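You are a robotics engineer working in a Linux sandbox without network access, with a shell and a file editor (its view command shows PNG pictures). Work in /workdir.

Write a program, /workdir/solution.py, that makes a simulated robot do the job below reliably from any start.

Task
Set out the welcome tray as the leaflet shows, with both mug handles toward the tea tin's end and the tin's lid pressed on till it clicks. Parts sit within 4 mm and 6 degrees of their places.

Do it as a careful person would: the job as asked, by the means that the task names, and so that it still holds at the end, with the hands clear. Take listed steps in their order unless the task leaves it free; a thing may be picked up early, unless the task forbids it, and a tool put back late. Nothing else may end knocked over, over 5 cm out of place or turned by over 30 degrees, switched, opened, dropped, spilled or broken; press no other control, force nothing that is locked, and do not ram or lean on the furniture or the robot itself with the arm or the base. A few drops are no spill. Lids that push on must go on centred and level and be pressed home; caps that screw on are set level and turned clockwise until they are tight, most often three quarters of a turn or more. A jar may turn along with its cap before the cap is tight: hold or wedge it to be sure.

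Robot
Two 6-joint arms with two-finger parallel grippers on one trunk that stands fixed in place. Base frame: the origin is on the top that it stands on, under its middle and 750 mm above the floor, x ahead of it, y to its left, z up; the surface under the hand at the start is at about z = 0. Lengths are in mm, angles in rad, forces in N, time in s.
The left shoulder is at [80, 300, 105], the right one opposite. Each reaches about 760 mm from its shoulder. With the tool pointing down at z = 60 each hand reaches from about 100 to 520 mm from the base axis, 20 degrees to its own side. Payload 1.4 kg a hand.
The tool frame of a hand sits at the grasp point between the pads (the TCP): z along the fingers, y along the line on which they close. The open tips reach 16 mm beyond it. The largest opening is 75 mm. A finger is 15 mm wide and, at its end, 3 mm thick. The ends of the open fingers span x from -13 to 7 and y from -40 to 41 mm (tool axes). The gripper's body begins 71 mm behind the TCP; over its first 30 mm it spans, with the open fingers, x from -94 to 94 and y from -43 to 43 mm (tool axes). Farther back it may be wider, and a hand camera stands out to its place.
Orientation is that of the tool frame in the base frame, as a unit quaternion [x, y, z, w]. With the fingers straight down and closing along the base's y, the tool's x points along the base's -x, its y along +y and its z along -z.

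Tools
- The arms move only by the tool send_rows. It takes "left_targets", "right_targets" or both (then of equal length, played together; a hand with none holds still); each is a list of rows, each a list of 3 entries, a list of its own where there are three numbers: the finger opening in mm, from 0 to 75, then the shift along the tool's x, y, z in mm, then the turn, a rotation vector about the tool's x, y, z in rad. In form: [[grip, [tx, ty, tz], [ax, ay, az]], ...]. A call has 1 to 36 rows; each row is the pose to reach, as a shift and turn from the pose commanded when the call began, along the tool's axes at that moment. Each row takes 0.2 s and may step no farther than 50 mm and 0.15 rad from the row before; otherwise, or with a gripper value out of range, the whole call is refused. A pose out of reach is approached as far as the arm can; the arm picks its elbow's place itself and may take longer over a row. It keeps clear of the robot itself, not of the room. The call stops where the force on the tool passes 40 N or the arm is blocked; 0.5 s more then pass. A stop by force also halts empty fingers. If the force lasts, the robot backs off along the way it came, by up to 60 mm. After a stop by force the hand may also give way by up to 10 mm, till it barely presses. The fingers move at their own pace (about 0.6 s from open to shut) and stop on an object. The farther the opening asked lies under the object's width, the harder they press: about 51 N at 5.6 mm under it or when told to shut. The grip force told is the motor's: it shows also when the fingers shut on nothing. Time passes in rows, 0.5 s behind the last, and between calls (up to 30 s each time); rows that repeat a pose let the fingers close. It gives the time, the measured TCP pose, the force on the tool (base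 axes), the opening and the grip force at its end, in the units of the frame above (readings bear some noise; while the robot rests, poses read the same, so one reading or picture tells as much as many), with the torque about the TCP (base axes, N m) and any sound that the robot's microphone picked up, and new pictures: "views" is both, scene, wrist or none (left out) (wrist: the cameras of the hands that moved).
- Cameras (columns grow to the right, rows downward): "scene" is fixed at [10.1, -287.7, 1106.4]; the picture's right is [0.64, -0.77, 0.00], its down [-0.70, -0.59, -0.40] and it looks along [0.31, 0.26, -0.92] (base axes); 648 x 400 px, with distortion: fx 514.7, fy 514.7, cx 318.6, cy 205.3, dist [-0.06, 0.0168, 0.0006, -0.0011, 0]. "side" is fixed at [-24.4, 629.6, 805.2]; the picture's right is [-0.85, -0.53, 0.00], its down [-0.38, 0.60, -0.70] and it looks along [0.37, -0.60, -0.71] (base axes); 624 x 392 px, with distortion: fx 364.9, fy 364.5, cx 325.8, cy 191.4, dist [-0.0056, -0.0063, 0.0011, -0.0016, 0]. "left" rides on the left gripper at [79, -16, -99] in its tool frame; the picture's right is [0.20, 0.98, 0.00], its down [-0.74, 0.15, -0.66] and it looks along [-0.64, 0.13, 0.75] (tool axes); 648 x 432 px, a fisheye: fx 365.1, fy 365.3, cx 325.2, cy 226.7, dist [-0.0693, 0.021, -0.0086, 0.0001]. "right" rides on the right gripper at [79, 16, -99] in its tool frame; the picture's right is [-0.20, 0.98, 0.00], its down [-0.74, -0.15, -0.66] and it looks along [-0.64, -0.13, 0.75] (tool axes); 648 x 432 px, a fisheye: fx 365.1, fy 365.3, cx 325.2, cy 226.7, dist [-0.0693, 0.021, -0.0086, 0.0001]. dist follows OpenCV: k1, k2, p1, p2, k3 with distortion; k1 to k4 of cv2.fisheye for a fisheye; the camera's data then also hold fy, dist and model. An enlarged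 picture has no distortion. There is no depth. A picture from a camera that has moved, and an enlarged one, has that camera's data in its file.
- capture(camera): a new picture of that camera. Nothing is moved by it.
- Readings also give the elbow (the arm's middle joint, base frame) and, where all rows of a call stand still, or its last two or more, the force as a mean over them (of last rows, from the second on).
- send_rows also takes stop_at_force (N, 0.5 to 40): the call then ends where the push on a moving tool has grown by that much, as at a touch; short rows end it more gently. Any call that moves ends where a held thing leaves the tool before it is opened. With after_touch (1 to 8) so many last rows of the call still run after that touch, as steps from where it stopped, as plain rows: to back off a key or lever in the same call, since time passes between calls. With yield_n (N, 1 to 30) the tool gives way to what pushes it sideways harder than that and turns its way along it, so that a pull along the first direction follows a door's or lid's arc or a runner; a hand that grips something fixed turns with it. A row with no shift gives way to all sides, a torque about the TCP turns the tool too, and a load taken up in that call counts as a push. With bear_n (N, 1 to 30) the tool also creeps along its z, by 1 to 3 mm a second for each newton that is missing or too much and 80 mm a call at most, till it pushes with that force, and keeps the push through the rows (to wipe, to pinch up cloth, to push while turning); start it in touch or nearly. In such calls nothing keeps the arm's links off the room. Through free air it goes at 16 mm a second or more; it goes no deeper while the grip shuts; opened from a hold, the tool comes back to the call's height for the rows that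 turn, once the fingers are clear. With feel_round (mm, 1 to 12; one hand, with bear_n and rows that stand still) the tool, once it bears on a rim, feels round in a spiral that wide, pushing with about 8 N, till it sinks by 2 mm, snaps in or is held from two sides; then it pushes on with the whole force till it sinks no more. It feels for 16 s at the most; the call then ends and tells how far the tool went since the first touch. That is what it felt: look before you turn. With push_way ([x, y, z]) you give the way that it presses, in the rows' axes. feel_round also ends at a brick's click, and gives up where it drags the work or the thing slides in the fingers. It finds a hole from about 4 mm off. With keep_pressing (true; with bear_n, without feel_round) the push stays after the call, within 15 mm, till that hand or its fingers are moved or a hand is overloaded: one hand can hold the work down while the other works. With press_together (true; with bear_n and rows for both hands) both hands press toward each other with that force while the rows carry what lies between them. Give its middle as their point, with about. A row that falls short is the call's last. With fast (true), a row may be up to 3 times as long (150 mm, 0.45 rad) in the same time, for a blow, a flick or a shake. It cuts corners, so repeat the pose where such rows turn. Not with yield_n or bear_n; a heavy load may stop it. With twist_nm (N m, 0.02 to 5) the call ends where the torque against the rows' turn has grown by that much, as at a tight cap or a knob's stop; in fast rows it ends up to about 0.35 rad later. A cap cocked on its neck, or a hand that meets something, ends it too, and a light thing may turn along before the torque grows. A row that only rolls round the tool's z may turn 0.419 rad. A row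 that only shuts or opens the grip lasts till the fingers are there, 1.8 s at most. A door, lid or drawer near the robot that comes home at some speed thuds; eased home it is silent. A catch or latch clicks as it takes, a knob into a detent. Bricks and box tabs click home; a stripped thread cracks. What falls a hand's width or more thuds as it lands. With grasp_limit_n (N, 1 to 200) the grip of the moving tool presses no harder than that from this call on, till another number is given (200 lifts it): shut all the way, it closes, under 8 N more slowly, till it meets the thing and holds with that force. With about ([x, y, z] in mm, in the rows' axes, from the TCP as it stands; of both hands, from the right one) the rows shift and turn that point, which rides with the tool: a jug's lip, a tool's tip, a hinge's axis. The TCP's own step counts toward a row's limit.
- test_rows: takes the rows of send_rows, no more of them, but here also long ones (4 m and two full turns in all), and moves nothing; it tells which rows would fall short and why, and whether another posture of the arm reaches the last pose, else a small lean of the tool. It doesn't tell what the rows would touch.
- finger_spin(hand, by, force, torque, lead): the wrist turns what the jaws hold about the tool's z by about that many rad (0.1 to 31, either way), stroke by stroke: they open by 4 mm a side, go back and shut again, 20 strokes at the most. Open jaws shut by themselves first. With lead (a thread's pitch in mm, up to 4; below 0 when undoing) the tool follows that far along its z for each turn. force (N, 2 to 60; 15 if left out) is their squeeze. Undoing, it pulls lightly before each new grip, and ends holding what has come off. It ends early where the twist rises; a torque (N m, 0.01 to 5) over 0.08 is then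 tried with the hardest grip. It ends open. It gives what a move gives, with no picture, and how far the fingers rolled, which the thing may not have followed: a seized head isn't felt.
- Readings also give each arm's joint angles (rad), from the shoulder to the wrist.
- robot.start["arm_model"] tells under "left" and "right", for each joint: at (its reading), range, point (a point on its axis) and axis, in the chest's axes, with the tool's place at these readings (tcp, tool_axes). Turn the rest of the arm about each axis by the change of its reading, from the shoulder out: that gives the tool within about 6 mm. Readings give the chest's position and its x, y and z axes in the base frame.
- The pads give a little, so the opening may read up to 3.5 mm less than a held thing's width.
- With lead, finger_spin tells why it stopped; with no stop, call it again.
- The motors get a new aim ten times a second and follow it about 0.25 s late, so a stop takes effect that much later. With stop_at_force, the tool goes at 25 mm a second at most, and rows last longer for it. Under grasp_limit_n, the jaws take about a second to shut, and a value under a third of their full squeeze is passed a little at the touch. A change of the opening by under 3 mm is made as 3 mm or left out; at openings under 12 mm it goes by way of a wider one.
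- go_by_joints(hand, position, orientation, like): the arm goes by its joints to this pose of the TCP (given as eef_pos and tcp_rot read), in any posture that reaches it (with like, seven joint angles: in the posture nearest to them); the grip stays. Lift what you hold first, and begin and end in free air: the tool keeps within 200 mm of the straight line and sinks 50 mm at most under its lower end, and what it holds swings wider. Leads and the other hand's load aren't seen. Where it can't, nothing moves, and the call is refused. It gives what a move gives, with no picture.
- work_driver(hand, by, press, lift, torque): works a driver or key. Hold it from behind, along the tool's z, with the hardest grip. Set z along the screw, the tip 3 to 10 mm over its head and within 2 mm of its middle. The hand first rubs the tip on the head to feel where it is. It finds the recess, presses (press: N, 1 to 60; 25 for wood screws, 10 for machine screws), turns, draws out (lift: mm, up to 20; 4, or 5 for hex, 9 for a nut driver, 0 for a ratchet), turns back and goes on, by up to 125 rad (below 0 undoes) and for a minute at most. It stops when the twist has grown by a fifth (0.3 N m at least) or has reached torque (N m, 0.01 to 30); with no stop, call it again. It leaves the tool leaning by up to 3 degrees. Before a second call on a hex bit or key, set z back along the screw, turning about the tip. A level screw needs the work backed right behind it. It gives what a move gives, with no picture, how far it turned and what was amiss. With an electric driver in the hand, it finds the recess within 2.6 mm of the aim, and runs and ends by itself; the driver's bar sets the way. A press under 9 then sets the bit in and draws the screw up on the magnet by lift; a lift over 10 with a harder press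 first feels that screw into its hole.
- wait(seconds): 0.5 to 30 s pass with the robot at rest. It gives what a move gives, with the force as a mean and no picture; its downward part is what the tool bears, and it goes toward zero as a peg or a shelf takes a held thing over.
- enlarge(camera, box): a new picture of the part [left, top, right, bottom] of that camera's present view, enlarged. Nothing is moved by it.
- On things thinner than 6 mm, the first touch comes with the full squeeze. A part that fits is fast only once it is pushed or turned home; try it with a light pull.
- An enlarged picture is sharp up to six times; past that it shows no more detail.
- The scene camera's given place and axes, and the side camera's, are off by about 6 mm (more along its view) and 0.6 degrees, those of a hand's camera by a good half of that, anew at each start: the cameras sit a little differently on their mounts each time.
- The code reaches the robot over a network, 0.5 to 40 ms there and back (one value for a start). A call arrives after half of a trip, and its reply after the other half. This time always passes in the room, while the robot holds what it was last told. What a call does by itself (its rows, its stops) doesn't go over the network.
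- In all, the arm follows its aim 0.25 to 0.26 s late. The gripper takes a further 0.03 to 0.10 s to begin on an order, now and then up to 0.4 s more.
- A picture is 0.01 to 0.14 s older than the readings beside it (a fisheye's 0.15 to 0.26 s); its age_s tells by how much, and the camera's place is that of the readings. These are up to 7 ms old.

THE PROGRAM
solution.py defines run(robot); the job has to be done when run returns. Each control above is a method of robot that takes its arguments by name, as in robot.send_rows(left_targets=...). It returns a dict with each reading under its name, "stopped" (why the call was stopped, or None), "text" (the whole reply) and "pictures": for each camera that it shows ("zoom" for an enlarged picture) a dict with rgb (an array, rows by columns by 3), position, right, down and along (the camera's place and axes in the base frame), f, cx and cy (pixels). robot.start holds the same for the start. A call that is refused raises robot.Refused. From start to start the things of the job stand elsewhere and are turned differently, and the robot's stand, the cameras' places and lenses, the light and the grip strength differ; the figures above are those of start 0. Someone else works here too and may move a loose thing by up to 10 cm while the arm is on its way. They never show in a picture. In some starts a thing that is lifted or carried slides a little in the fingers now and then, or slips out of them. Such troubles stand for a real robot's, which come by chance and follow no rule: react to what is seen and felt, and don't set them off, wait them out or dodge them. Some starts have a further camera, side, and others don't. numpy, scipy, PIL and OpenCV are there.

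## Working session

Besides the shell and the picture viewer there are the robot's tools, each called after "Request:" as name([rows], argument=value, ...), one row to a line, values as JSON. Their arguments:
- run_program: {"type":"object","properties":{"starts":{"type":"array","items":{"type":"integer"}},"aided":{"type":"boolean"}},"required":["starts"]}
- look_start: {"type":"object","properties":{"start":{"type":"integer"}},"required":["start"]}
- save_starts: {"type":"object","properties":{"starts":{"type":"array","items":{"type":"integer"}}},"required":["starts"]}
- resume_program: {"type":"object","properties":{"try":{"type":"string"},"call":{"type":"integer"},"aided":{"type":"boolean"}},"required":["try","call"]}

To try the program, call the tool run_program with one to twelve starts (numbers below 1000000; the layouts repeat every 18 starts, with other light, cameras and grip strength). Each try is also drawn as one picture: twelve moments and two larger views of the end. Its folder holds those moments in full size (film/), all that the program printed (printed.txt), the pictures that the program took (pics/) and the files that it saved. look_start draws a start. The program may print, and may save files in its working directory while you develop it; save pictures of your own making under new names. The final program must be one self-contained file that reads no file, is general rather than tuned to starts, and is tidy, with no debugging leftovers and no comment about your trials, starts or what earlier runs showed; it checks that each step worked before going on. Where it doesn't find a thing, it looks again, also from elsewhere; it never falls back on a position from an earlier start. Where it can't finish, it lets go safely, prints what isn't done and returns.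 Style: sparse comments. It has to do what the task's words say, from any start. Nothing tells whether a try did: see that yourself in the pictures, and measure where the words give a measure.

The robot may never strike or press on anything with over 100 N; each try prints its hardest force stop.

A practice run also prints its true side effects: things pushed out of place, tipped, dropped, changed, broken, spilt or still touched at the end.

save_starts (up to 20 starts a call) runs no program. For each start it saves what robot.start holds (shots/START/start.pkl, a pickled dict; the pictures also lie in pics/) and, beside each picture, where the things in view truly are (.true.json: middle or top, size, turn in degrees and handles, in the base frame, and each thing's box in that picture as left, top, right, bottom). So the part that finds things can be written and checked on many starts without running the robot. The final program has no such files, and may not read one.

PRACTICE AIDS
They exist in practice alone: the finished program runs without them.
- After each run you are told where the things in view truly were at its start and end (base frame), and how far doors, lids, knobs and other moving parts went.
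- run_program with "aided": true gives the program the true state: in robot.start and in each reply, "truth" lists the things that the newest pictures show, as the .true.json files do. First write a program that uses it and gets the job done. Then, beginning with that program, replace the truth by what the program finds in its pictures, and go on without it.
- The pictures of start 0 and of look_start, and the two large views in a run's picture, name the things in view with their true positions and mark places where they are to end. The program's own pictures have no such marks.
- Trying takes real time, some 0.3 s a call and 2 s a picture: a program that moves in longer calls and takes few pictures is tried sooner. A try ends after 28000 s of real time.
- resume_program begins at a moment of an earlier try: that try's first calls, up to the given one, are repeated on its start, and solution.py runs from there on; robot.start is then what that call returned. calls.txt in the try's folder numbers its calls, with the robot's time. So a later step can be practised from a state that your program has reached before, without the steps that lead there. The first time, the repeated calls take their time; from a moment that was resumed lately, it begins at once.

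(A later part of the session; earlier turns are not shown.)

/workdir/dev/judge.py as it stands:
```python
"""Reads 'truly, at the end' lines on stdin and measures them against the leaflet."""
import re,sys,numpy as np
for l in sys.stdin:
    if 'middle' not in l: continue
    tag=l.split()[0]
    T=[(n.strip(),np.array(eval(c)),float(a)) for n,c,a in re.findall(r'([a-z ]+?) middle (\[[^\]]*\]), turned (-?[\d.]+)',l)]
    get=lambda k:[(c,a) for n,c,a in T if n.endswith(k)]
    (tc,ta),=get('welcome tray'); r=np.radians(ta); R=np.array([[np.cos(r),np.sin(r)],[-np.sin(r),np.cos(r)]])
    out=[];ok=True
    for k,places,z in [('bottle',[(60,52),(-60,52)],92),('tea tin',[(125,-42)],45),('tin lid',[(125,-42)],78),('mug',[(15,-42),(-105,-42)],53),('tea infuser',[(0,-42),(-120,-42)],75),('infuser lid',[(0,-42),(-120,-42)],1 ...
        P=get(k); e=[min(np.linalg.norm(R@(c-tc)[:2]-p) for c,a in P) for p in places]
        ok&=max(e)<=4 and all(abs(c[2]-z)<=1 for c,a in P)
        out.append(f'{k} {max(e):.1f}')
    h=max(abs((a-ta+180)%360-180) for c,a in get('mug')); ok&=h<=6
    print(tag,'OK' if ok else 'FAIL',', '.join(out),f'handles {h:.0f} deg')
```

View /workdir/runs/027_start138/film.png

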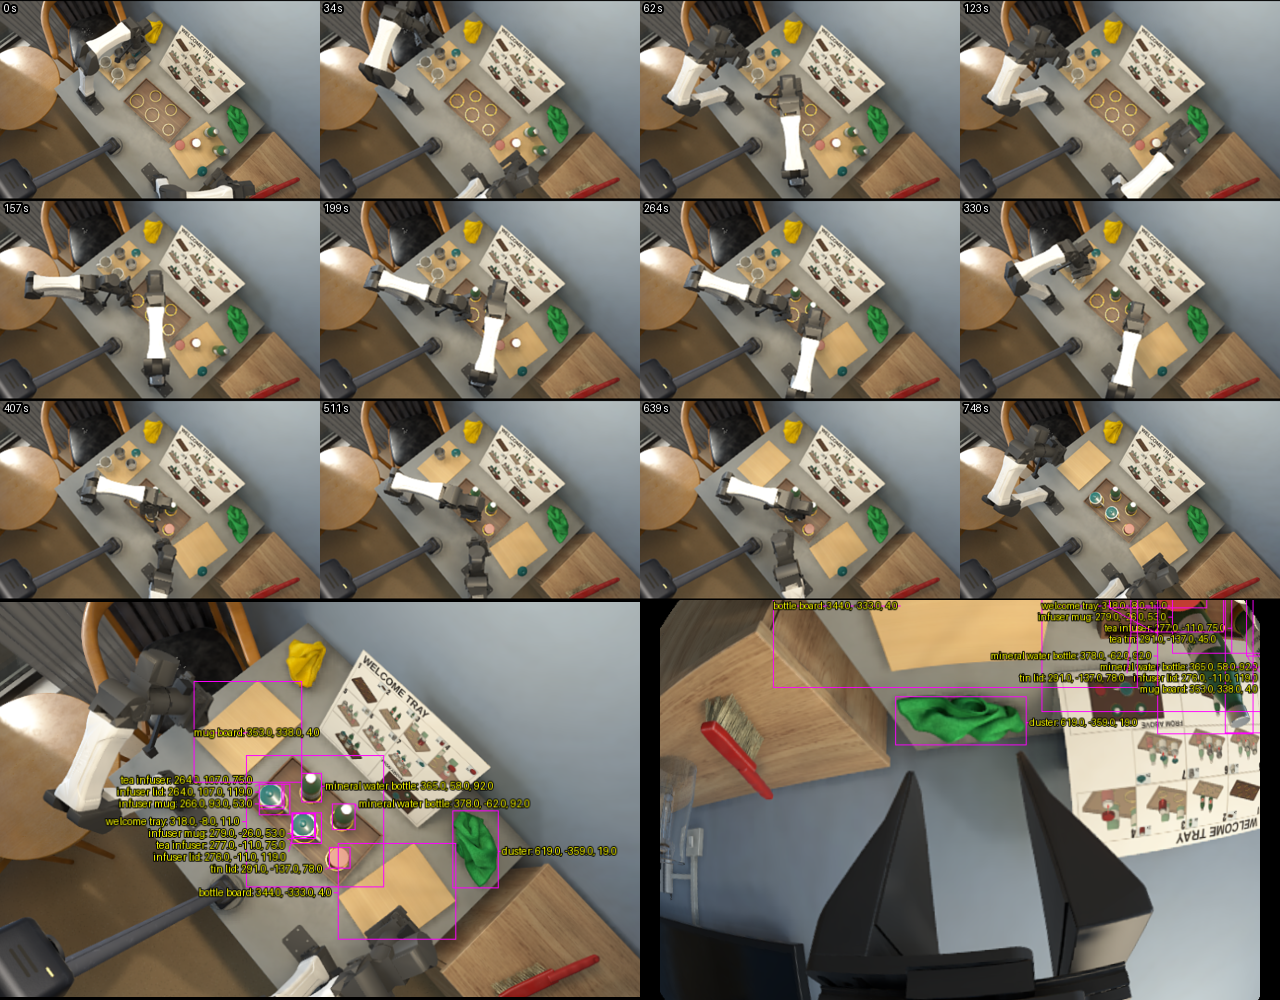

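Request:
run_program(starts=[140,141,142,143,144,145,146,147])

```text
start 140: the program ran to its end; ended at 819 s after 608 calls; force stops 0; side effects: none; picture: runs/028_start140/film.png
truly, at the start (base frame, mm): welcome tray middle [342.0, -59.0, 11.0], turned -84.0 degrees; infuser mug middle [258.0, 241.0, 51.0], turned -168.0 degrees; tea infuser middle [373.0, 239.0, 43.0], turned 87.0 degrees; infuser lid middle [382.0, -445.0, 24.0], turned 173.0 degrees; mineral water bottle middle [450.0, -326.0, 90.0], turned 77.0 degrees; infuser mug middle [265.0, 352.0, 51.0], turned 147.0 degrees; tea infuser middle [378.0, 339.0, 43.0], turned 87.0 degrees; infuser lid middle [456.0, 285.0, 24.0], turned 87.0 degrees; mineral water bottle middle [483.0, -464.0, 90.0], turned 44.0 degrees; tea tin middle [370.0, -283.0, 41.0], turned -171.0 degrees; tin lid middle [276.0, -395.0, 16.0], turned 144.0 degrees; mug board middle [353.0, 290.0, 4.0], turned -93.0 degrees; bottle board middle [363.0, -396.0, 4.0], turned -94.0 degrees; duster middle [637.0, 335.0, 19.0], its own corners [[595.0, 337.0, 2.0], [580.0, 269.0, 18.0], [577.0, 266.0, 20.0], [668.0, 434.0, 2.0]], 25% lying open; hand brush middle [490.0, -780.0, 69.0], turned 160.0 degrees; tray leaflet middle [631.0, -31.0, 133.0], turned -90.0 degrees
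truly, at the end (base frame, mm): welcome tray middle [342.0, -59.0, 11.0], turned -84.0 degrees; infuser mug middle [302.0, -78.0, 53.0], turned -84.0 degrees; tea infuser middle [302.0, -63.0, 75.0], turned 49.0 degrees; infuser lid middle [287.0, 57.0, 119.0], turned -108.0 degrees; mineral water bottle middle [387.0, 5.0, 92.0], turned 128.0 degrees; infuser mug middle [288.0, 42.0, 53.0], turned -87.0 degrees; tea infuser middle [287.0, 57.0, 75.0], turned 30.0 degrees; infuser lid middle [303.0, -63.0, 119.0], turned 33.0 degrees; mineral water bottle middle [401.0, -114.0, 92.0], turned 97.0 degrees; tea tin middle [315.0, -188.0, 45.0], turned -86.0 degrees; tin lid middle [315.0, -188.0, 78.0], turned -74.0 degrees; mug board middle [353.0, 290.0, 4.0], turned -93.0 degrees; bottle board middle [363.0, -396.0, 4.0], turned -94.0 degrees
stopped in row 9 (right hand): the held thing left the tool; the commanded pose is now the measured one
stopped in row 5 (left hand): the held thing left the tool; the commanded pose is now the measured one
The tray is set out.

start 141: the program ran to its end; ended at 730 s after 551 calls; force stops 0; side effects: none; picture: runs/028_start141/film.png
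truly, at the start (base frame, mm): welcome tray middle [320.0, 5.0, 11.0], turned -90.0 degrees; infuser mug middle [263.0, 281.0, 51.0], turned -165.0 degrees; tea infuser middle [377.0, 285.0, 43.0], turned 90.0 degrees; infuser lid middle [350.0, -314.0, 24.0], turned -17.0 degrees; mineral water bottle middle [453.0, -279.0, 90.0], turned -90.0 degrees; infuser mug middle [264.0, 392.0, 51.0], turned 150.0 degrees; tea infuser middle [377.0, 385.0, 43.0], turned 90.0 degrees; infuser lid middle [458.0, 335.0, 24.0], turned 90.0 degrees; mineral water bottle middle [461.0, -501.0, 40.0], turned 180.0 degrees; tea tin middle [317.0, -234.0, 43.0], turned 93.0 degrees; tin lid middle [378.0, -414.0, 16.0], turned 7.0 degrees; mug board middle [355.0, 335.0, 4.0], turned -90.0 degrees; bottle board middle [355.0, -324.0, 4.0], turned -90.0 degrees; duster middle [619.0, -359.0, 19.0], its own corners [[696.0, -340.0, 2.0], [603.0, -383.0, 2.0], [544.0, -468.0, 2.0], [678.0, -307.0, 5.0]], 29% lying open; duster middle [637.0, 385.0, 19.0], its own corners [[595.0, 387.0, 2.0], [580.0, 319.0, 18.0], [577.0, 316.0, 20.0], [668.0, 484.0, 2.0]], 25% lying open; tray leaflet middle [615.0, 5.0, 133.0], turned -90.0 degrees
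truly, at the end (base frame, mm): welcome tray middle [320.0, 5.0, 11.0], turned -90.0 degrees; infuser mug middle [277.0, -10.0, 53.0], turned -91.0 degrees; tea infuser middle [278.0, 6.0, 75.0], turned 48.0 degrees; infuser lid middle [279.0, 6.0, 119.0], turned 43.0 degrees; mineral water bottle middle [373.0, 64.0, 92.0], turned -45.0 degrees; infuser mug middle [279.0, 110.0, 53.0], turned -89.0 degrees; tea infuser middle [278.0, 126.0, 75.0], turned 47.0 degrees; infuser lid middle [279.0, 127.0, 119.0], turned 62.0 degrees; mineral water bottle middle [372.0, -55.0, 92.0], turned -78.0 degrees; tea tin middle [279.0, -120.0, 45.0], turned 123.0 degrees; tin lid middle [279.0, -120.0, 78.0], turned 82.0 degrees; bottle board middle [355.0, -324.0, 4.0], turned -90.0 degrees; mug board middle [355.0, 335.0, 4.0], turned -90.0 degrees; duster middle [619.0, -359.0, 19.0], its own corners [[696.0, -340.0, 2.0], [603.0, -383.0, 2.0], [544.0, -468.0, 2.0], [678.0, -307.0, 5.0]], 29% lying open
The tray is set out.

start 142: the program ran to its end; ended at 725 s after 545 calls; force stops 0; side effects: none; picture: runs/028_start142/film.png
truly, at the start (base frame, mm): welcome tray middle [316.0, 22.0, 11.0], turned -90.0 degrees; infuser mug middle [260.0, 277.0, 51.0], turned -163.0 degrees; tea infuser middle [374.0, 284.0, 43.0], turned 92.0 degrees; infuser lid middle [347.0, -434.0, 21.0], turned -104.0 degrees; mineral water bottle middle [385.0, -255.0, 90.0], turned 32.0 degrees; infuser mug middle [258.0, 388.0, 51.0], turned 152.0 degrees; tea infuser middle [371.0, 384.0, 43.0], turned 92.0 degrees; infuser lid middle [453.0, 336.0, 24.0], turned 92.0 degrees; mineral water bottle middle [459.0, -420.0, 90.0], turned 67.0 degrees;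 tea tin middle [366.0, -346.0, 43.0], turned 126.0 degrees; tin lid middle [297.0, -217.0, 14.0], turned -88.0 degrees; mug board middle [350.0, 333.0, 4.0], turned -88.0 degrees; bottle board middle [355.0, -325.0, 4.0], turned -90.0 degrees; duster middle [619.0, -359.0, 19.0], its own corners [[696.0, -340.0, 2.0], [603.0, -383.0, 2.0], [544.0, -468.0, 2.0], [678.0, -307.0, 5.0]], 29% lying open; duster middle [637.0, 385.0, 19.0], its own corners [[595.0, 387.0, 2.0], [580.0, 319.0, 18.0], [577.0, 316.0, 20.0], [668.0, 484.0, 2.0]], 25% lying open; hand brush middle [490.0, -730.0, 69.0], turned 160.0 degrees
truly, at the end (base frame, mm): welcome tray middle [316.0, 22.0, 11.0], turned -90.0 degrees; infuser mug middle [275.0, 9.0, 53.0], turned -88.0 degrees; tea infuser middle [274.0, 23.0, 75.0], turned 32.0 degrees; infuser lid middle [276.0, 140.0, 119.0], turned 3.0 degrees; mineral water bottle middle [369.0, 83.0, 92.0], turned 62.0 degrees; infuser mug middle [275.0, 128.0, 53.0], turned -89.0 degrees; tea infuser middle [276.0, 140.0, 75.0], turned 33.0 degrees; infuser lid middle [275.0, 23.0, 119.0], turned 34.0 degrees; mineral water bottle middle [369.0, -38.0, 92.0], turned 127.0 degrees; tea tin middle [276.0, -103.0, 45.0], turned -173.0 degrees; tin lid middle [276.0, -103.0, 78.0], turned -149.0 degrees; mug board middle [350.0, 333.0, 4.0], turned -88.0 degrees; bottle board middle [355.0, -325.0, 4.0], turned -90.0 degrees; duster middle [619.0, -359.0, 19.0], its own corners [[696.0, -340.0, 2.0], [603.0, -383.0, 2.0], [544.0, -468.0, 2.0], [678.0, -307.0, 5.0]], 29% lying open
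The tray is set out.

start 143: the program ran to its end; ended at 723 s after 548 calls; force stops 0; side effects: none; picture: runs/028_start143/film.png
truly, at the start (base frame, mm): welcome tray middle [320.0, 55.0, 11.0], turned -90.0 degrees; infuser mug middle [263.0, 331.0, 51.0], turned -165.0 degrees; tea infuser middle [377.0, 335.0, 43.0], turned 90.0 degrees; infuser lid middle [270.0, -230.0, 24.0], turned -156.0 degrees; mineral water bottle middle [453.0, -229.0, 90.0], turned -90.0 degrees; infuser mug middle [264.0, 442.0, 51.0], turned 150.0 degrees; tea infuser middle [377.0, 435.0, 43.0], turned 90.0 degrees; infuser lid middle [458.0, 385.0, 24.0], turned 90.0 degrees; mineral water bottle middle [476.0, -451.0, 40.0], turned 133.0 degrees; tea tin middle [380.0, -285.0, 43.0], turned -16.0 degrees; tin lid middle [261.0, -380.0, 14.0], turned 127.0 degrees; mug board middle [355.0, 385.0, 4.0], turned -90.0 degrees; bottle board middle [355.0, -274.0, 4.0], turned -90.0 degrees; hand brush middle [490.0, -680.0, 69.0], turned 160.0 degrees; duster middle [637.0, 435.0, 19.0], its own corners [[595.0, 437.0, 2.0], [580.0, 369.0, 18.0], [577.0, 366.0, 20.0], [668.0, 534.0, 2.0]], 25% lying open; duster middle [619.0, -309.0, 19.0], its own corners [[696.0, -290.0, 2.0], [603.0, -333.0, 2.0], [544.0, -418.0, 2.0], [678.0, -257.0, 5.0]], 29% lying open
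truly, at the end (base frame, mm): welcome tray middle [320.0, 55.0, 11.0], turned -90.0 degrees; infuser mug middle [278.0, 42.0, 53.0], turned -90.0 degrees; tea infuser middle [277.0, 58.0, 75.0], turned 45.0 degrees; infuser lid middle [278.0, 57.0, 119.0], turned -111.0 degrees; mineral water bottle middle [371.0, 115.0, 92.0], turned -45.0 degrees; infuser mug middle [277.0, 161.0, 53.0], turned -90.0 degrees; tea infuser middle [275.0, 177.0, 75.0], turned 45.0 degrees; infuser lid middle [276.0, 177.0, 119.0], turned 43.0 degrees; mineral water bottle middle [373.0, -5.0, 92.0], turned -144.0 degrees; tea tin middle [278.0, -70.0, 45.0], turned 30.0 degrees; tin lid middle [278.0, -70.0, 78.0], turned -116.0 degrees; bottle board middle [355.0, -274.0, 4.0], turned -90.0 degrees; mug board middle [355.0, 385.0, 4.0], turned -90.0 degrees; hand brush middle [490.0, -680.0, 69.0], turned 160.0 degrees; duster middle [619.0, -309.0, 19.0], its own corners [[696.0, -290.0, 2.0], [603.0, -333.0, 2.0], [544.0, -418.0, 2.0], [678.0, -257.0, 5.0]], 29% lying open
The tray is set out.

start 144: the program ran to its end; ended at 801 s after 590 calls; force stops 0; side effects: none; picture: runs/028_start144/film.png
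truly, at the start (base frame, mm): welcome tray middle [314.0, 18.0, 11.0], turned -87.0 degrees; infuser mug middle [262.0, 281.0, 51.0], turned -167.0 degrees; tea infuser middle [376.0, 282.0, 43.0], turned 88.0 degrees; infuser lid middle [304.0, -412.0, 24.0], turned 7.0 degrees; mineral water bottle middle [478.0, -281.0, 90.0], turned -142.0 degrees; infuser mug middle [267.0, 392.0, 51.0], turned 148.0 degrees; tea infuser middle [380.0, 381.0, 43.0], turned 88.0 degrees; infuser lid middle [459.0, 329.0, 24.0], turned 88.0 degrees; mineral water bottle middle [392.0, -502.0, 40.0], turned 170.0 degrees; tea tin middle [385.0, -235.0, 43.0], turned 44.0 degrees; tin lid middle [333.0, -332.0, 16.0], turned -16.0 degrees; mug board middle [356.0, 332.0, 4.0], turned -92.0 degrees; bottle board middle [355.0, -324.0, 4.0], turned -90.0 degrees; duster middle [637.0, 385.0, 19.0], its own corners [[595.0, 387.0, 2.0], [580.0, 319.0, 18.0], [577.0, 316.0, 20.0], [668.0, 484.0, 2.0]], 25% lying open; hand brush middle [490.0, -730.0, 69.0], turned 160.0 degrees; tray leaflet middle [619.0, -6.0, 133.0], turned -92.0 degrees
truly, at the end (base frame, mm): welcome tray middle [314.0, 18.0, 11.0], turned -87.0 degrees; infuser mug middle [273.0, 2.0, 53.0], turned -85.0 degrees; tea infuser middle [272.0, 17.0, 75.0], turned 32.0 degrees; infuser lid middle [267.0, 136.0, 119.0], turned 99.0 degrees; mineral water bottle middle [364.0, 81.0, 92.0], turned -94.0 degrees; infuser mug middle [267.0, 122.0, 53.0], turned -85.0 degrees; tea infuser middle [266.0, 136.0, 75.0], turned 34.0 degrees; infuser lid middle [273.0, 17.0, 119.0], turned 33.0 degrees; mineral water bottle middle [370.0, -40.0, 92.0], turned -109.0 degrees; tea tin middle [279.0, -109.0, 45.0],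 turned 79.0 degrees; tin lid middle [279.0, -109.0, 78.0], turned 33.0 degrees; bottle board middle [355.0, -324.0, 4.0], turned -90.0 degrees; mug board middle [356.0, 332.0, 4.0], turned -92.0 degrees; duster middle [619.0, -359.0, 19.0], its own corners [[696.0, -340.0, 2.0], [603.0, -383.0, 2.0], [544.0, -468.0, 2.0], [678.0, -307.0, 5.0]], 29% lying open
the mug is not seen in the left hand
stopped in row 6 (left hand): the held thing left the tool; the commanded pose is now the measured one
The tray is set out.

start 145: the program ran to its end; ended at 813 s after 595 calls; force stops 0; side effects: none; picture: runs/028_start145/film.png
truly, at the start (base frame, mm): welcome tray middle [337.0, 8.0, 11.0], turned -89.0 degrees; infuser mug middle [261.0, 284.0, 51.0], turned -167.0 degrees; tea infuser middle [375.0, 284.0, 43.0], turned 88.0 degrees; infuser lid middle [258.0, -431.0, 22.0], turned -62.0 degrees; mineral water bottle middle [472.0, -119.0, 26.0], turned -2.0 degrees; infuser mug middle [266.0, 395.0, 51.0], turned 148.0 degrees; tea infuser middle [379.0, 384.0, 43.0], turned 88.0 degrees; infuser lid middle [458.0, 331.0, 24.0], turned 88.0 degrees; mineral water bottle middle [453.0, -370.0, 90.0], turned -70.0 degrees; tea tin middle [361.0, -410.0, 43.0], turned 117.0 degrees; tin lid middle [269.0, -277.0, 16.0], turned 73.0 degrees; mug board middle [355.0, 335.0, 4.0], turned -92.0 degrees; bottle board middle [355.0, -325.0, 4.0], turned -90.0 degrees; duster middle [637.0, 385.0, 19.0], its own corners [[595.0, 387.0, 2.0], [580.0, 319.0, 18.0], [577.0, 316.0, 20.0], [668.0, 484.0, 2.0]], 25% lying open; hand brush middle [490.0, -730.0, 69.0], turned 160.0 degrees; tray leaflet middle [631.0, 11.0, 133.0], turned -91.0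 degrees
truly, at the end (base frame, mm): welcome tray middle [337.0, 8.0, 11.0], turned -89.0 degrees; infuser mug middle [296.0, -7.0, 53.0], turned -88.0 degrees; tea infuser middle [296.0, 9.0, 75.0], turned 26.0 degrees; infuser lid middle [294.0, 127.0, 119.0], turned 58.0 degrees; mineral water bottle middle [390.0, -51.0, 92.0], turned 61.0 degrees; infuser mug middle [292.0, 113.0, 53.0], turned -87.0 degrees; tea infuser middle [293.0, 127.0, 75.0], turned 29.0 degrees; infuser lid middle [296.0, 9.0, 119.0], turned 44.0 degrees; mineral water bottle middle [389.0, 70.0, 92.0], turned -9.0 degrees; tea tin middle [299.0, -118.0, 45.0], turned 163.0 degrees; tin lid middle [299.0, -118.0, 78.0], turned 105.0 degrees; mug board middle [355.0, 335.0, 4.0], turned -92.0 degrees; bottle board middle [355.0, -325.0, 4.0], turned -90.0 degrees; duster middle [619.0, -359.0, 19.0], its own corners [[696.0, -340.0, 2.0], [603.0, -383.0, 2.0], [544.0, -468.0, 2.0], [678.0, -307.0, 5.0]], 29% lying open
stopped in row 7 (right hand): the held thing left the tool; the commanded pose is now the measured one
The tray is set out.

start 146: the program ran to its end; ended at 725 s after 525 calls; force stops 0; side effects: none; picture: runs/028_start146/film.png
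truly, at the start (base frame, mm): welcome tray middle [294.0, 36.0, 11.0], turned 107.0 degrees; infuser mug middle [214.0, 333.0, 51.0], turned -162.0 degrees; tea infuser middle [327.0, 344.0, 43.0], turned 93.0 degrees; infuser lid middle [255.0, -377.0, 24.0], turned -87.0 degrees; mineral water bottle middle [410.0, -266.0, 90.0], turned -105.0 degrees; infuser mug middle [208.0, 444.0, 51.0], turned 153.0 degrees; tea infuser middle [321.0, 444.0, 43.0], turned 93.0 degrees; infuser lid middle [405.0, 399.0, 24.0], turned 93.0 degrees; mineral water bottle middle [400.0, -364.0, 90.0], turned 102.0 degrees; tea tin middle [312.0, -258.0, 43.0], turned -84.0 degrees; tin lid middle [225.0, -292.0, 16.0], turned 96.0 degrees; bottle board middle [317.0, -302.0, 4.0], turned -84.0 degrees; mug board middle [302.0, 393.0, 4.0], turned -87.0 degrees; duster middle [587.0, 435.0, 19.0], its own corners [[545.0, 437.0, 2.0], [530.0, 369.0, 18.0], [527.0, 366.0, 20.0], [618.0, 534.0, 2.0]], 25% lying open; duster middle [569.0, -309.0, 19.0], its own corners [[646.0, -290.0, 2.0], [553.0, -333.0, 2.0], [494.0, -418.0, 2.0], [628.0, -257.0, 5.0]], 29% lying open; tray leaflet middle [567.0, 53.0, 133.0], turned -86.0 degrees
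truly, at the end (base frame, mm): welcome tray middle [294.0, 36.0, 11.0], turned 107.0 degrees; infuser mug middle [364.0, -51.0, 53.0], turned 107.0 degrees; tea infuser middle [369.0, -66.0, 75.0], turned 34.0 degrees; infuser lid middle [370.0, -66.0, 119.0], turned -40.0 degrees; mineral water bottle middle [228.0, 78.0, 92.0], turned -42.0 degrees; infuser mug middle [331.0, 63.0, 53.0], turned 107.0 degrees; tea infuser middle [335.0, 48.0, 75.0], turned 4.0 degrees; infuser lid middle [334.0, 46.0, 119.0], turned 35.0 degrees; mineral water bottle middle [263.0, -37.0, 92.0], turned 164.0 degrees; tea tin middle [299.0, 167.0, 45.0], turned -51.0 degrees; tin lid middle [299.0, 167.0, 78.0], turned 68.0 degrees; mug board middle [303.0, 393.0, 4.0], turned -87.0 degrees; bottle board middle [317.0, -302.0, 4.0], turned -84.0 degrees; duster middle [569.0, -309.0, 19.0], its own corners [[646.0, -290.0, 2.0], [553.0, -333.0, 2.0], [494.0, -418.0, 2.0], [628.0, -257.0, 5.0]], 29% lying open; hand brush middle [440.0, -680.0, 69.0], turned 160.0 degrees; duster middle [587.0, 435.0, 19.0], its own corners [[545.0, 437.0, 2.0], [530.0, 369.0, 18.0], [527.0, 366.0, 20.0], [618.0, 534.0, 2.0]], 25% lying open
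The tray is set out.

start 147: the program ran to its end; ended at 709 s after 539 calls; force stops 0; side effects: none; picture: runs/028_start147/film.png
truly, at the start (base frame, mm): welcome tray middle [291.0, -53.0, 11.0], turned -89.0 degrees; infuser mug middle [213.0, 231.0, 51.0], turned -165.0 degrees; tea infuser middle [327.0, 235.0, 43.0], turned 90.0 degrees; infuser lid middle [228.0, -419.0, 24.0], turned 117.0 degrees; mineral water bottle middle [456.0, -202.0, 27.0], turned -180.0 degrees; infuser mug middle [214.0, 342.0, 51.0], turned 150.0 degrees; tea infuser middle [327.0, 335.0, 43.0], turned 90.0 degrees; infuser lid middle [408.0, 285.0, 24.0], turned 90.0 degrees; mineral water bottle middle [373.0, -480.0, 90.0], turned 147.0 degrees; tea tin middle [257.0, -301.0, 43.0], turned 132.0 degrees; tin lid middle [352.0, -381.0, 16.0], turned 12.0 degrees; mug board middle [305.0, 285.0, 4.0], turned -90.0 degrees; bottle board middle [274.0, -378.0, 4.0], turned -98.0 degrees; duster middle [587.0, 335.0, 19.0], its own corners [[545.0, 337.0, 2.0], [530.0, 269.0, 18.0], [527.0, 266.0, 20.0], [618.0, 434.0, 2.0]], 25% lying open; duster middle [569.0, -409.0, 19.0], its own corners [[646.0, -390.0, 2.0], [553.0, -433.0, 2.0], [494.0, -518.0, 2.0], [628.0, -357.0, 5.0]], 29% lying open; tray leaflet middle [565.0, -61.0, 133.0], turned -87.0 degrees
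truly, at the end (base frame, mm): welcome tray middle [291.0, -53.0, 11.0], turned -89.0 degrees; infuser mug middle [251.0, -68.0, 53.0], turned -88.0 degrees; tea infuser middle [250.0, -53.0, 75.0], turned 46.0 degrees; infuser lid middle [252.0, -53.0, 119.0], turned -150.0 degrees; mineral water bottle middle [344.0, -113.0, 92.0], turned 63.0 degrees; infuser mug middle [247.0, 53.0, 53.0], turned -89.0 degrees; tea infuser middle [246.0, 66.0, 75.0], turned 32.0 degrees; infuser lid middle [247.0, 66.0, 119.0], turned 32.0 degrees; mineral water bottle middle [342.0, 7.0, 92.0], turned -136.0 degrees; tea tin middle [253.0, -179.0, 45.0], turned 178.0 degrees; tin lid middle [253.0, -179.0, 78.0], turned 59.0 degrees; mug board middle [305.0, 285.0, 4.0], turned -90.0 degrees; bottle board middle [274.0, -378.0, 4.0], turned -98.0 degrees; duster middle [569.0, -409.0, 19.0], its own corners [[646.0, -390.0, 2.0], [553.0, -433.0, 2.0], [494.0, -518.0, 2.0], [628.0, -357.0, 5.0]], 29% lying open; duster middle [587.0, 335.0, 19.0], its own corners [[545.0, 337.0, 2.0], [530.0, 269.0, 18.0], [527.0, 266.0, 20.0], [618.0, 434.0, 2.0]], 25% lying open; tray leaflet middle [565.0, -61.0, 133.0], turned -87.0 degrees
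The tray is set out.
```

```bash
cd /workdir && md5sum solution.py final_027.py runs/027_start132/solution.py runs/028_start147/solution.py && python3 dev/judge.py <<'E'
140 : welcome tray middle [342.0, -59.0, 11.0], turned -84.0 degrees; infuser mug middle [302.0, -78.0, 53.0], turned -84.0 degrees; tea infuser middle [302.0, -63.0, 75.0], turned 49.0 degrees; infuser lid middle [287.0, 57.0, 119.0], turned -108.0 degrees; mineral water bottle middle [387.0, 5.0, 92.0], turned 128.0 degrees; infuser mug middle [288.0, 42.0, 53.0], turned -87.0 degrees; tea infuser middle [287.0, 57.0, 75.0], turned 30.0 degrees; infuser lid middle [303.0, -63.0, 119.0], turned 33.0 degrees; mineral water bottle middle [401.0, -114.0, 92.0], turned 97.0 degrees; tea tin middle [315.0, -188.0, 45.0], turned -86.0 degrees; tin lid middle [315.0, -188.0, 78.0], turned -74.0 degrees
141 : welcome tray middle [320.0, 5.0, 11.0], turned -90.0 degrees; infuser mug middle [277.0, -10.0, 53.0], turned -91.0 degrees; tea infuser middle [278.0, 6.0, 75.0], turned 48.0 degrees; infuser lid middle [279.0, 6.0, 119.0], turned 43.0 degrees; mineral water bottle middle [373.0, 64.0, 92.0], turned -45.0 degrees; infuser mug middle [279.0, 110.0, 53.0], turned -89.0 degrees; tea infuser middle [278.0, 126.0, 75.0], turned 47.0 degrees; infuser lid middle [279.0, 127.0, 119.0], turned 62.0 degrees; mineral water bottle middle [372.0, -55.0, 92.0], turned -78.0 degrees; tea tin middle [279.0, -120.0, 45.0], turned 123.0 degrees; tin lid middle [279.0, -120.0, 78.0], turned 82.0 degrees
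142 : welcome tray middle [316.0, 22.0, 11.0], turned -90.0 degrees; infuser mug middle [275.0, 9.0, 53.0], turned -88.0 degrees; tea infuser middle [274.0, 23.0, 75.0], turned 32.0 degrees; infuser lid middle [276.0, 140.0, 119.0], turned 3.0 degrees; mineral water bottle middle [369.0, 83.0, 92.0], turned 62.0 degrees; infuser mug middle [275.0, 128.0, 53.0], turned -89.0 degrees; tea infuser middle [276.0, 140.0, 75.0], turned 33.0 degrees; infuser lid middle [275.0, 23.0, 119.0], turned 34.0 degrees; mineral water bottle middle [369.0, -38.0, 92.0], turned 127.0 degrees; tea tin middle [276.0, -103.0, 45.0], turned -173.0 degrees; tin lid middle [276.0, -103.0, 78.0], turned -149.0 degrees
143 : welcome tray middle [320.0, 55.0, 11.0], turned -90.0 degrees; infuser mug middle [278.0, 42.0, 53.0], turned -90.0 degrees; tea infuser middle [277.0, 58.0, 75.0], turned 45.0 degrees; infuser lid middle [278.0, 57.0, 119.0], turned -111.0 degrees; mineral water bottle middle [371.0, 115.0, 92.0], turned -45.0 degrees; infuser mug middle [277.0, 161.0, 53.0], turned -90.0 degrees; tea infuser middle [275.0, 177.0, 75.0], turned 45.0 degrees; infuser lid middle [276.0, 177.0, 119.0], turned 43.0 degrees; mineral water bottle middle [373.0, -5.0, 92.0], turned -144.0 degrees; tea tin middle [278.0, -70.0, 45.0], turned 30.0 degrees; tin lid middle [278.0, -70.0, 78.0], turned -116.0 degrees
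144 : welcome tray middle [314.0, 18.0, 11.0], turned -87.0 degrees; infuser mug middle [273.0, 2.0, 53.0], turned -85.0 degrees; tea infuser middle [272.0, 17.0, 75.0], turned 32.0 degrees; infuser lid middle [267.0, 136.0, 119.0], turned 99.0 degrees; mineral water bottle middle [364.0, 81.0, 92.0], turned -94.0 degrees; infuser mug middle [267.0, 122.0, 53.0], turned -85.0 degrees; tea infuser middle [266.0, 136.0, 75.0], turned 34.0 degrees; infuser lid middle [273.0, 17.0, 119.0], turned 33.0 degrees; mineral water bottle middle [370.0, -40.0, 92.0], turned -109.0 degrees; tea tin middle [279.0, -109.0, 45.0], turned 79.0 degrees; tin lid middle [279.0, -109.0, 78.0], turned 33.0 degrees
145 : welcome tray middle [337.0, 8.0, 11.0], turned -89.0 degrees; infuser mug middle [296.0, -7.0, 53.0], turned -88.0 degrees; tea infuser middle [296.0, 9.0, 75.0], turned 26.0 degrees; infuser lid middle [294.0, 127.0, 119.0], turned 58.0 degrees; mineral water bottle middle [390.0, -51.0, 92.0], turned 61.0 degrees; infuser mug middle [292.0, 113.0, 53.0], turned -87.0 degrees; tea infuser middle [293.0, 127.0, 75.0], turned 29.0 degrees; infuser lid middle [296.0, 9.0, 119.0], turned 44.0 degrees; mineral water bottle middle [389.0, 70.0, 92.0], turned -9.0 degrees; tea tin middle [299.0, -118.0, 45.0], turned 163.0 degrees; tin lid middle [299.0, -118.0, 78.0], turned 105.0 degrees
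146 : welcome tray middle [294.0, 36.0, 11.0], turned 107.0 degrees; infuser mug middle [364.0, -51.0, 53.0], turned 107.0 degrees; tea infuser middle [369.0, -66.0, 75.0], turned 34.0 degrees; infuser lid middle [370.0, -66.0, 119.0], turned -40.0 degrees; mineral water bottle middle [228.0, 78.0, 92.0], turned -42.0 degrees; infuser mug middle [331.0, 63.0, 53.0], turned 107.0 degrees; tea infuser middle [335.0, 48.0, 75.0], turned 4.0 degrees; infuser lid middle [334.0, 46.0, 119.0], turned 35.0 degrees; mineral water bottle middle [263.0, -37.0, 92.0], turned 164.0 degrees; tea tin middle [299.0, 167.0, 45.0], turned -51.0 degrees; tin lid middle [299.0, 167.0, 78.0], turned 68.0 degrees
147 : welcome tray middle [291.0, -53.0, 11.0], turned -89.0 degrees; infuser mug middle [251.0, -68.0, 53.0], turned -88.0 degrees; tea infuser middle [250.0, -53.0, 75.0], turned 46.0 degrees; infuser lid middle [252.0, -53.0, 119.0], turned -150.0 degrees; mineral water bottle middle [344.0, -113.0, 92.0], turned 63.0 degrees; infuser mug middle [247.0, 53.0, 53.0], turned -89.0 degrees; tea infuser middle [246.0, 66.0, 75.0], turned 32.0 degrees; infuser lid middle [247.0, 66.0, 119.0], turned 32.0 degrees; mineral water bottle middle [342.0, 7.0, 92.0], turned -136.0 degrees; tea tin middle [253.0, -179.0, 45.0], turned 178.0 degrees; tin lid middle [253.0, -179.0, 78.0], turned 59.0 degrees
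E
grep -v "The tray is set out" runs/02[78]_*/printed.txt | cut -c1-140
```

```text
58292f669f25e1a9132878d8e4bed687  solution.py
58292f669f25e1a9132878d8e4bed687  final_027.py
58292f669f25e1a9132878d8e4bed687  runs/027_start132/solution.py
58292f669f25e1a9132878d8e4bed687  runs/028_start147/solution.py
140 OK bottle 1.3, tea tin 1.7, tin lid 1.7, mug 1.6, tea infuser 1.8, infuser lid 2.8 handles 3 deg
141 OK bottle 1.4, tea tin 1.0, tin lid 1.0, mug 1.0, tea infuser 1.0, infuser lid 2.2 handles 1 deg
142 OK bottle 1.4, tea tin 2.0, tin lid 2.0, mug 2.2, tea infuser 2.8, infuser lid 2.8 handles 2 deg
143 OK bottle 1.0, tea tin 0.0, tin lid 0.0, mug 2.0, tea infuser 3.6, infuser lid 2.8 handles 0 deg
144 OK bottle 1.3, tea tin 0.4, tin lid 0.4, mug 1.4, tea infuser 1.2, infuser lid 1.5 handles 2 deg
145 OK bottle 1.5, tea tin 1.8, tin lid 1.8, mug 1.4, tea infuser 2.0, infuser lid 2.0 handles 2 deg
146 OK bottle 1.3, tea tin 1.6, tin lid 1.6, mug 1.4, tea infuser 0.9, infuser lid 2.3 handles 0 deg
147 OK bottle 0.9, tea tin 1.8, tin lid 1.8, mug 1.9, tea infuser 1.2, infuser lid 3.1 handles 1 deg
runs/027_start137/printed.txt:stopped in row 5 (right hand): the held thing left the tool; the commanded pose is now the measured one
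runs/027_start138/printed.txt:the mug cannot be set down as it is held
runs/027_start138/printed.txt:the mug cannot be set down as it is held
runs/028_start140/printed.txt:stopped in row 9 (right hand): the held thing left the tool; the commanded pose is now the measured one
runs/028_start140/printed.txt:stopped in row 5 (left hand): the held thing left the tool; the commanded pose is now the measured one
runs/028_start144/printed.txt:the mug is not seen in the left hand
runs/028_start144/printed.txt:stopped in row 6 (left hand): the held thing left the tool; the commanded pose is now the measured one
runs/028_start145/printed.txt:stopped in row 7 (right hand): the held thing left the tool; the commanded pose is now the measured one
```

View /workdir/runs/028_start144/film.png

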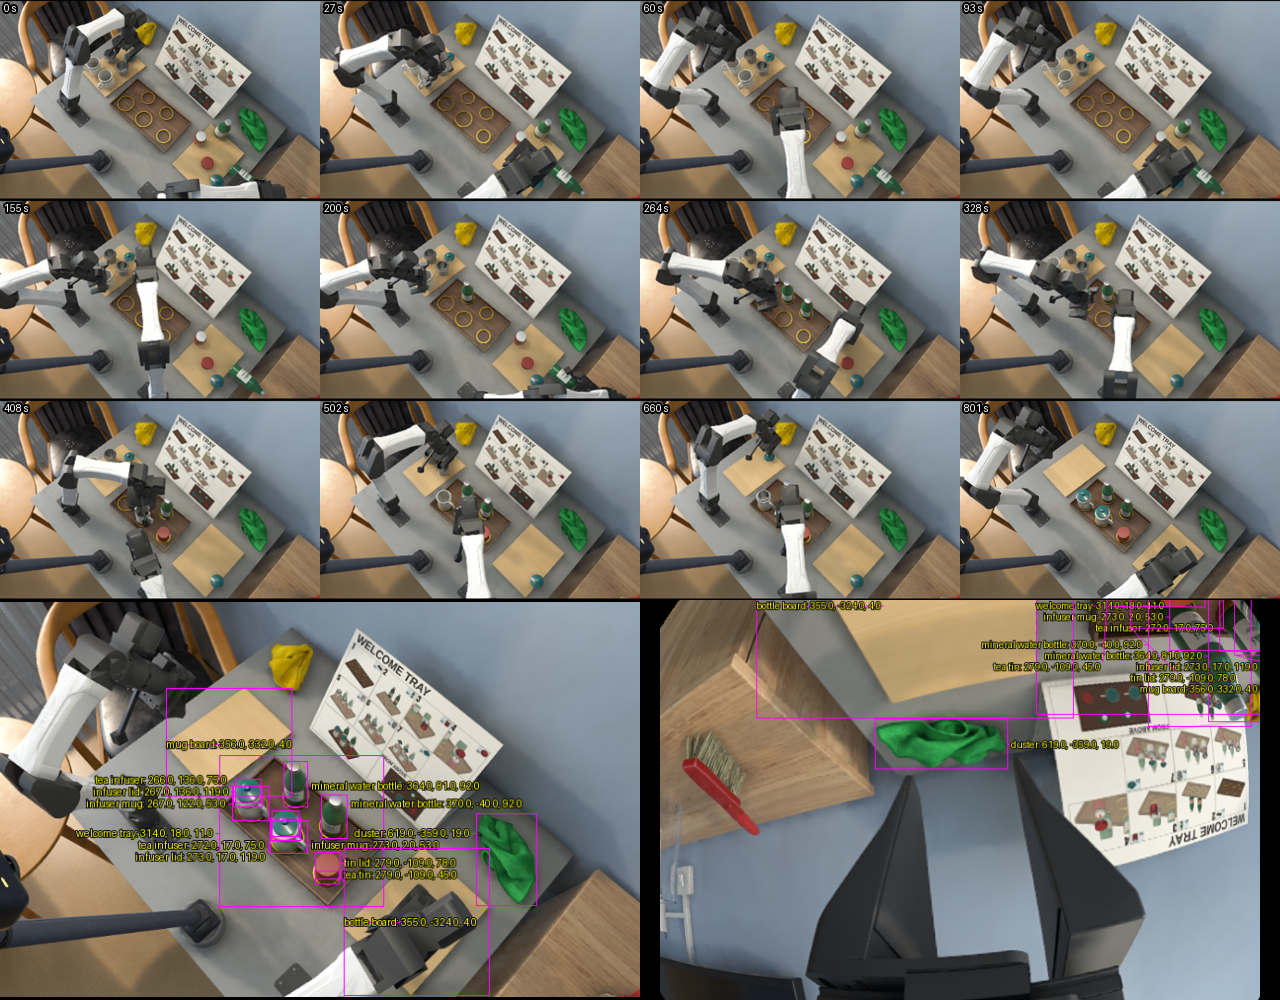

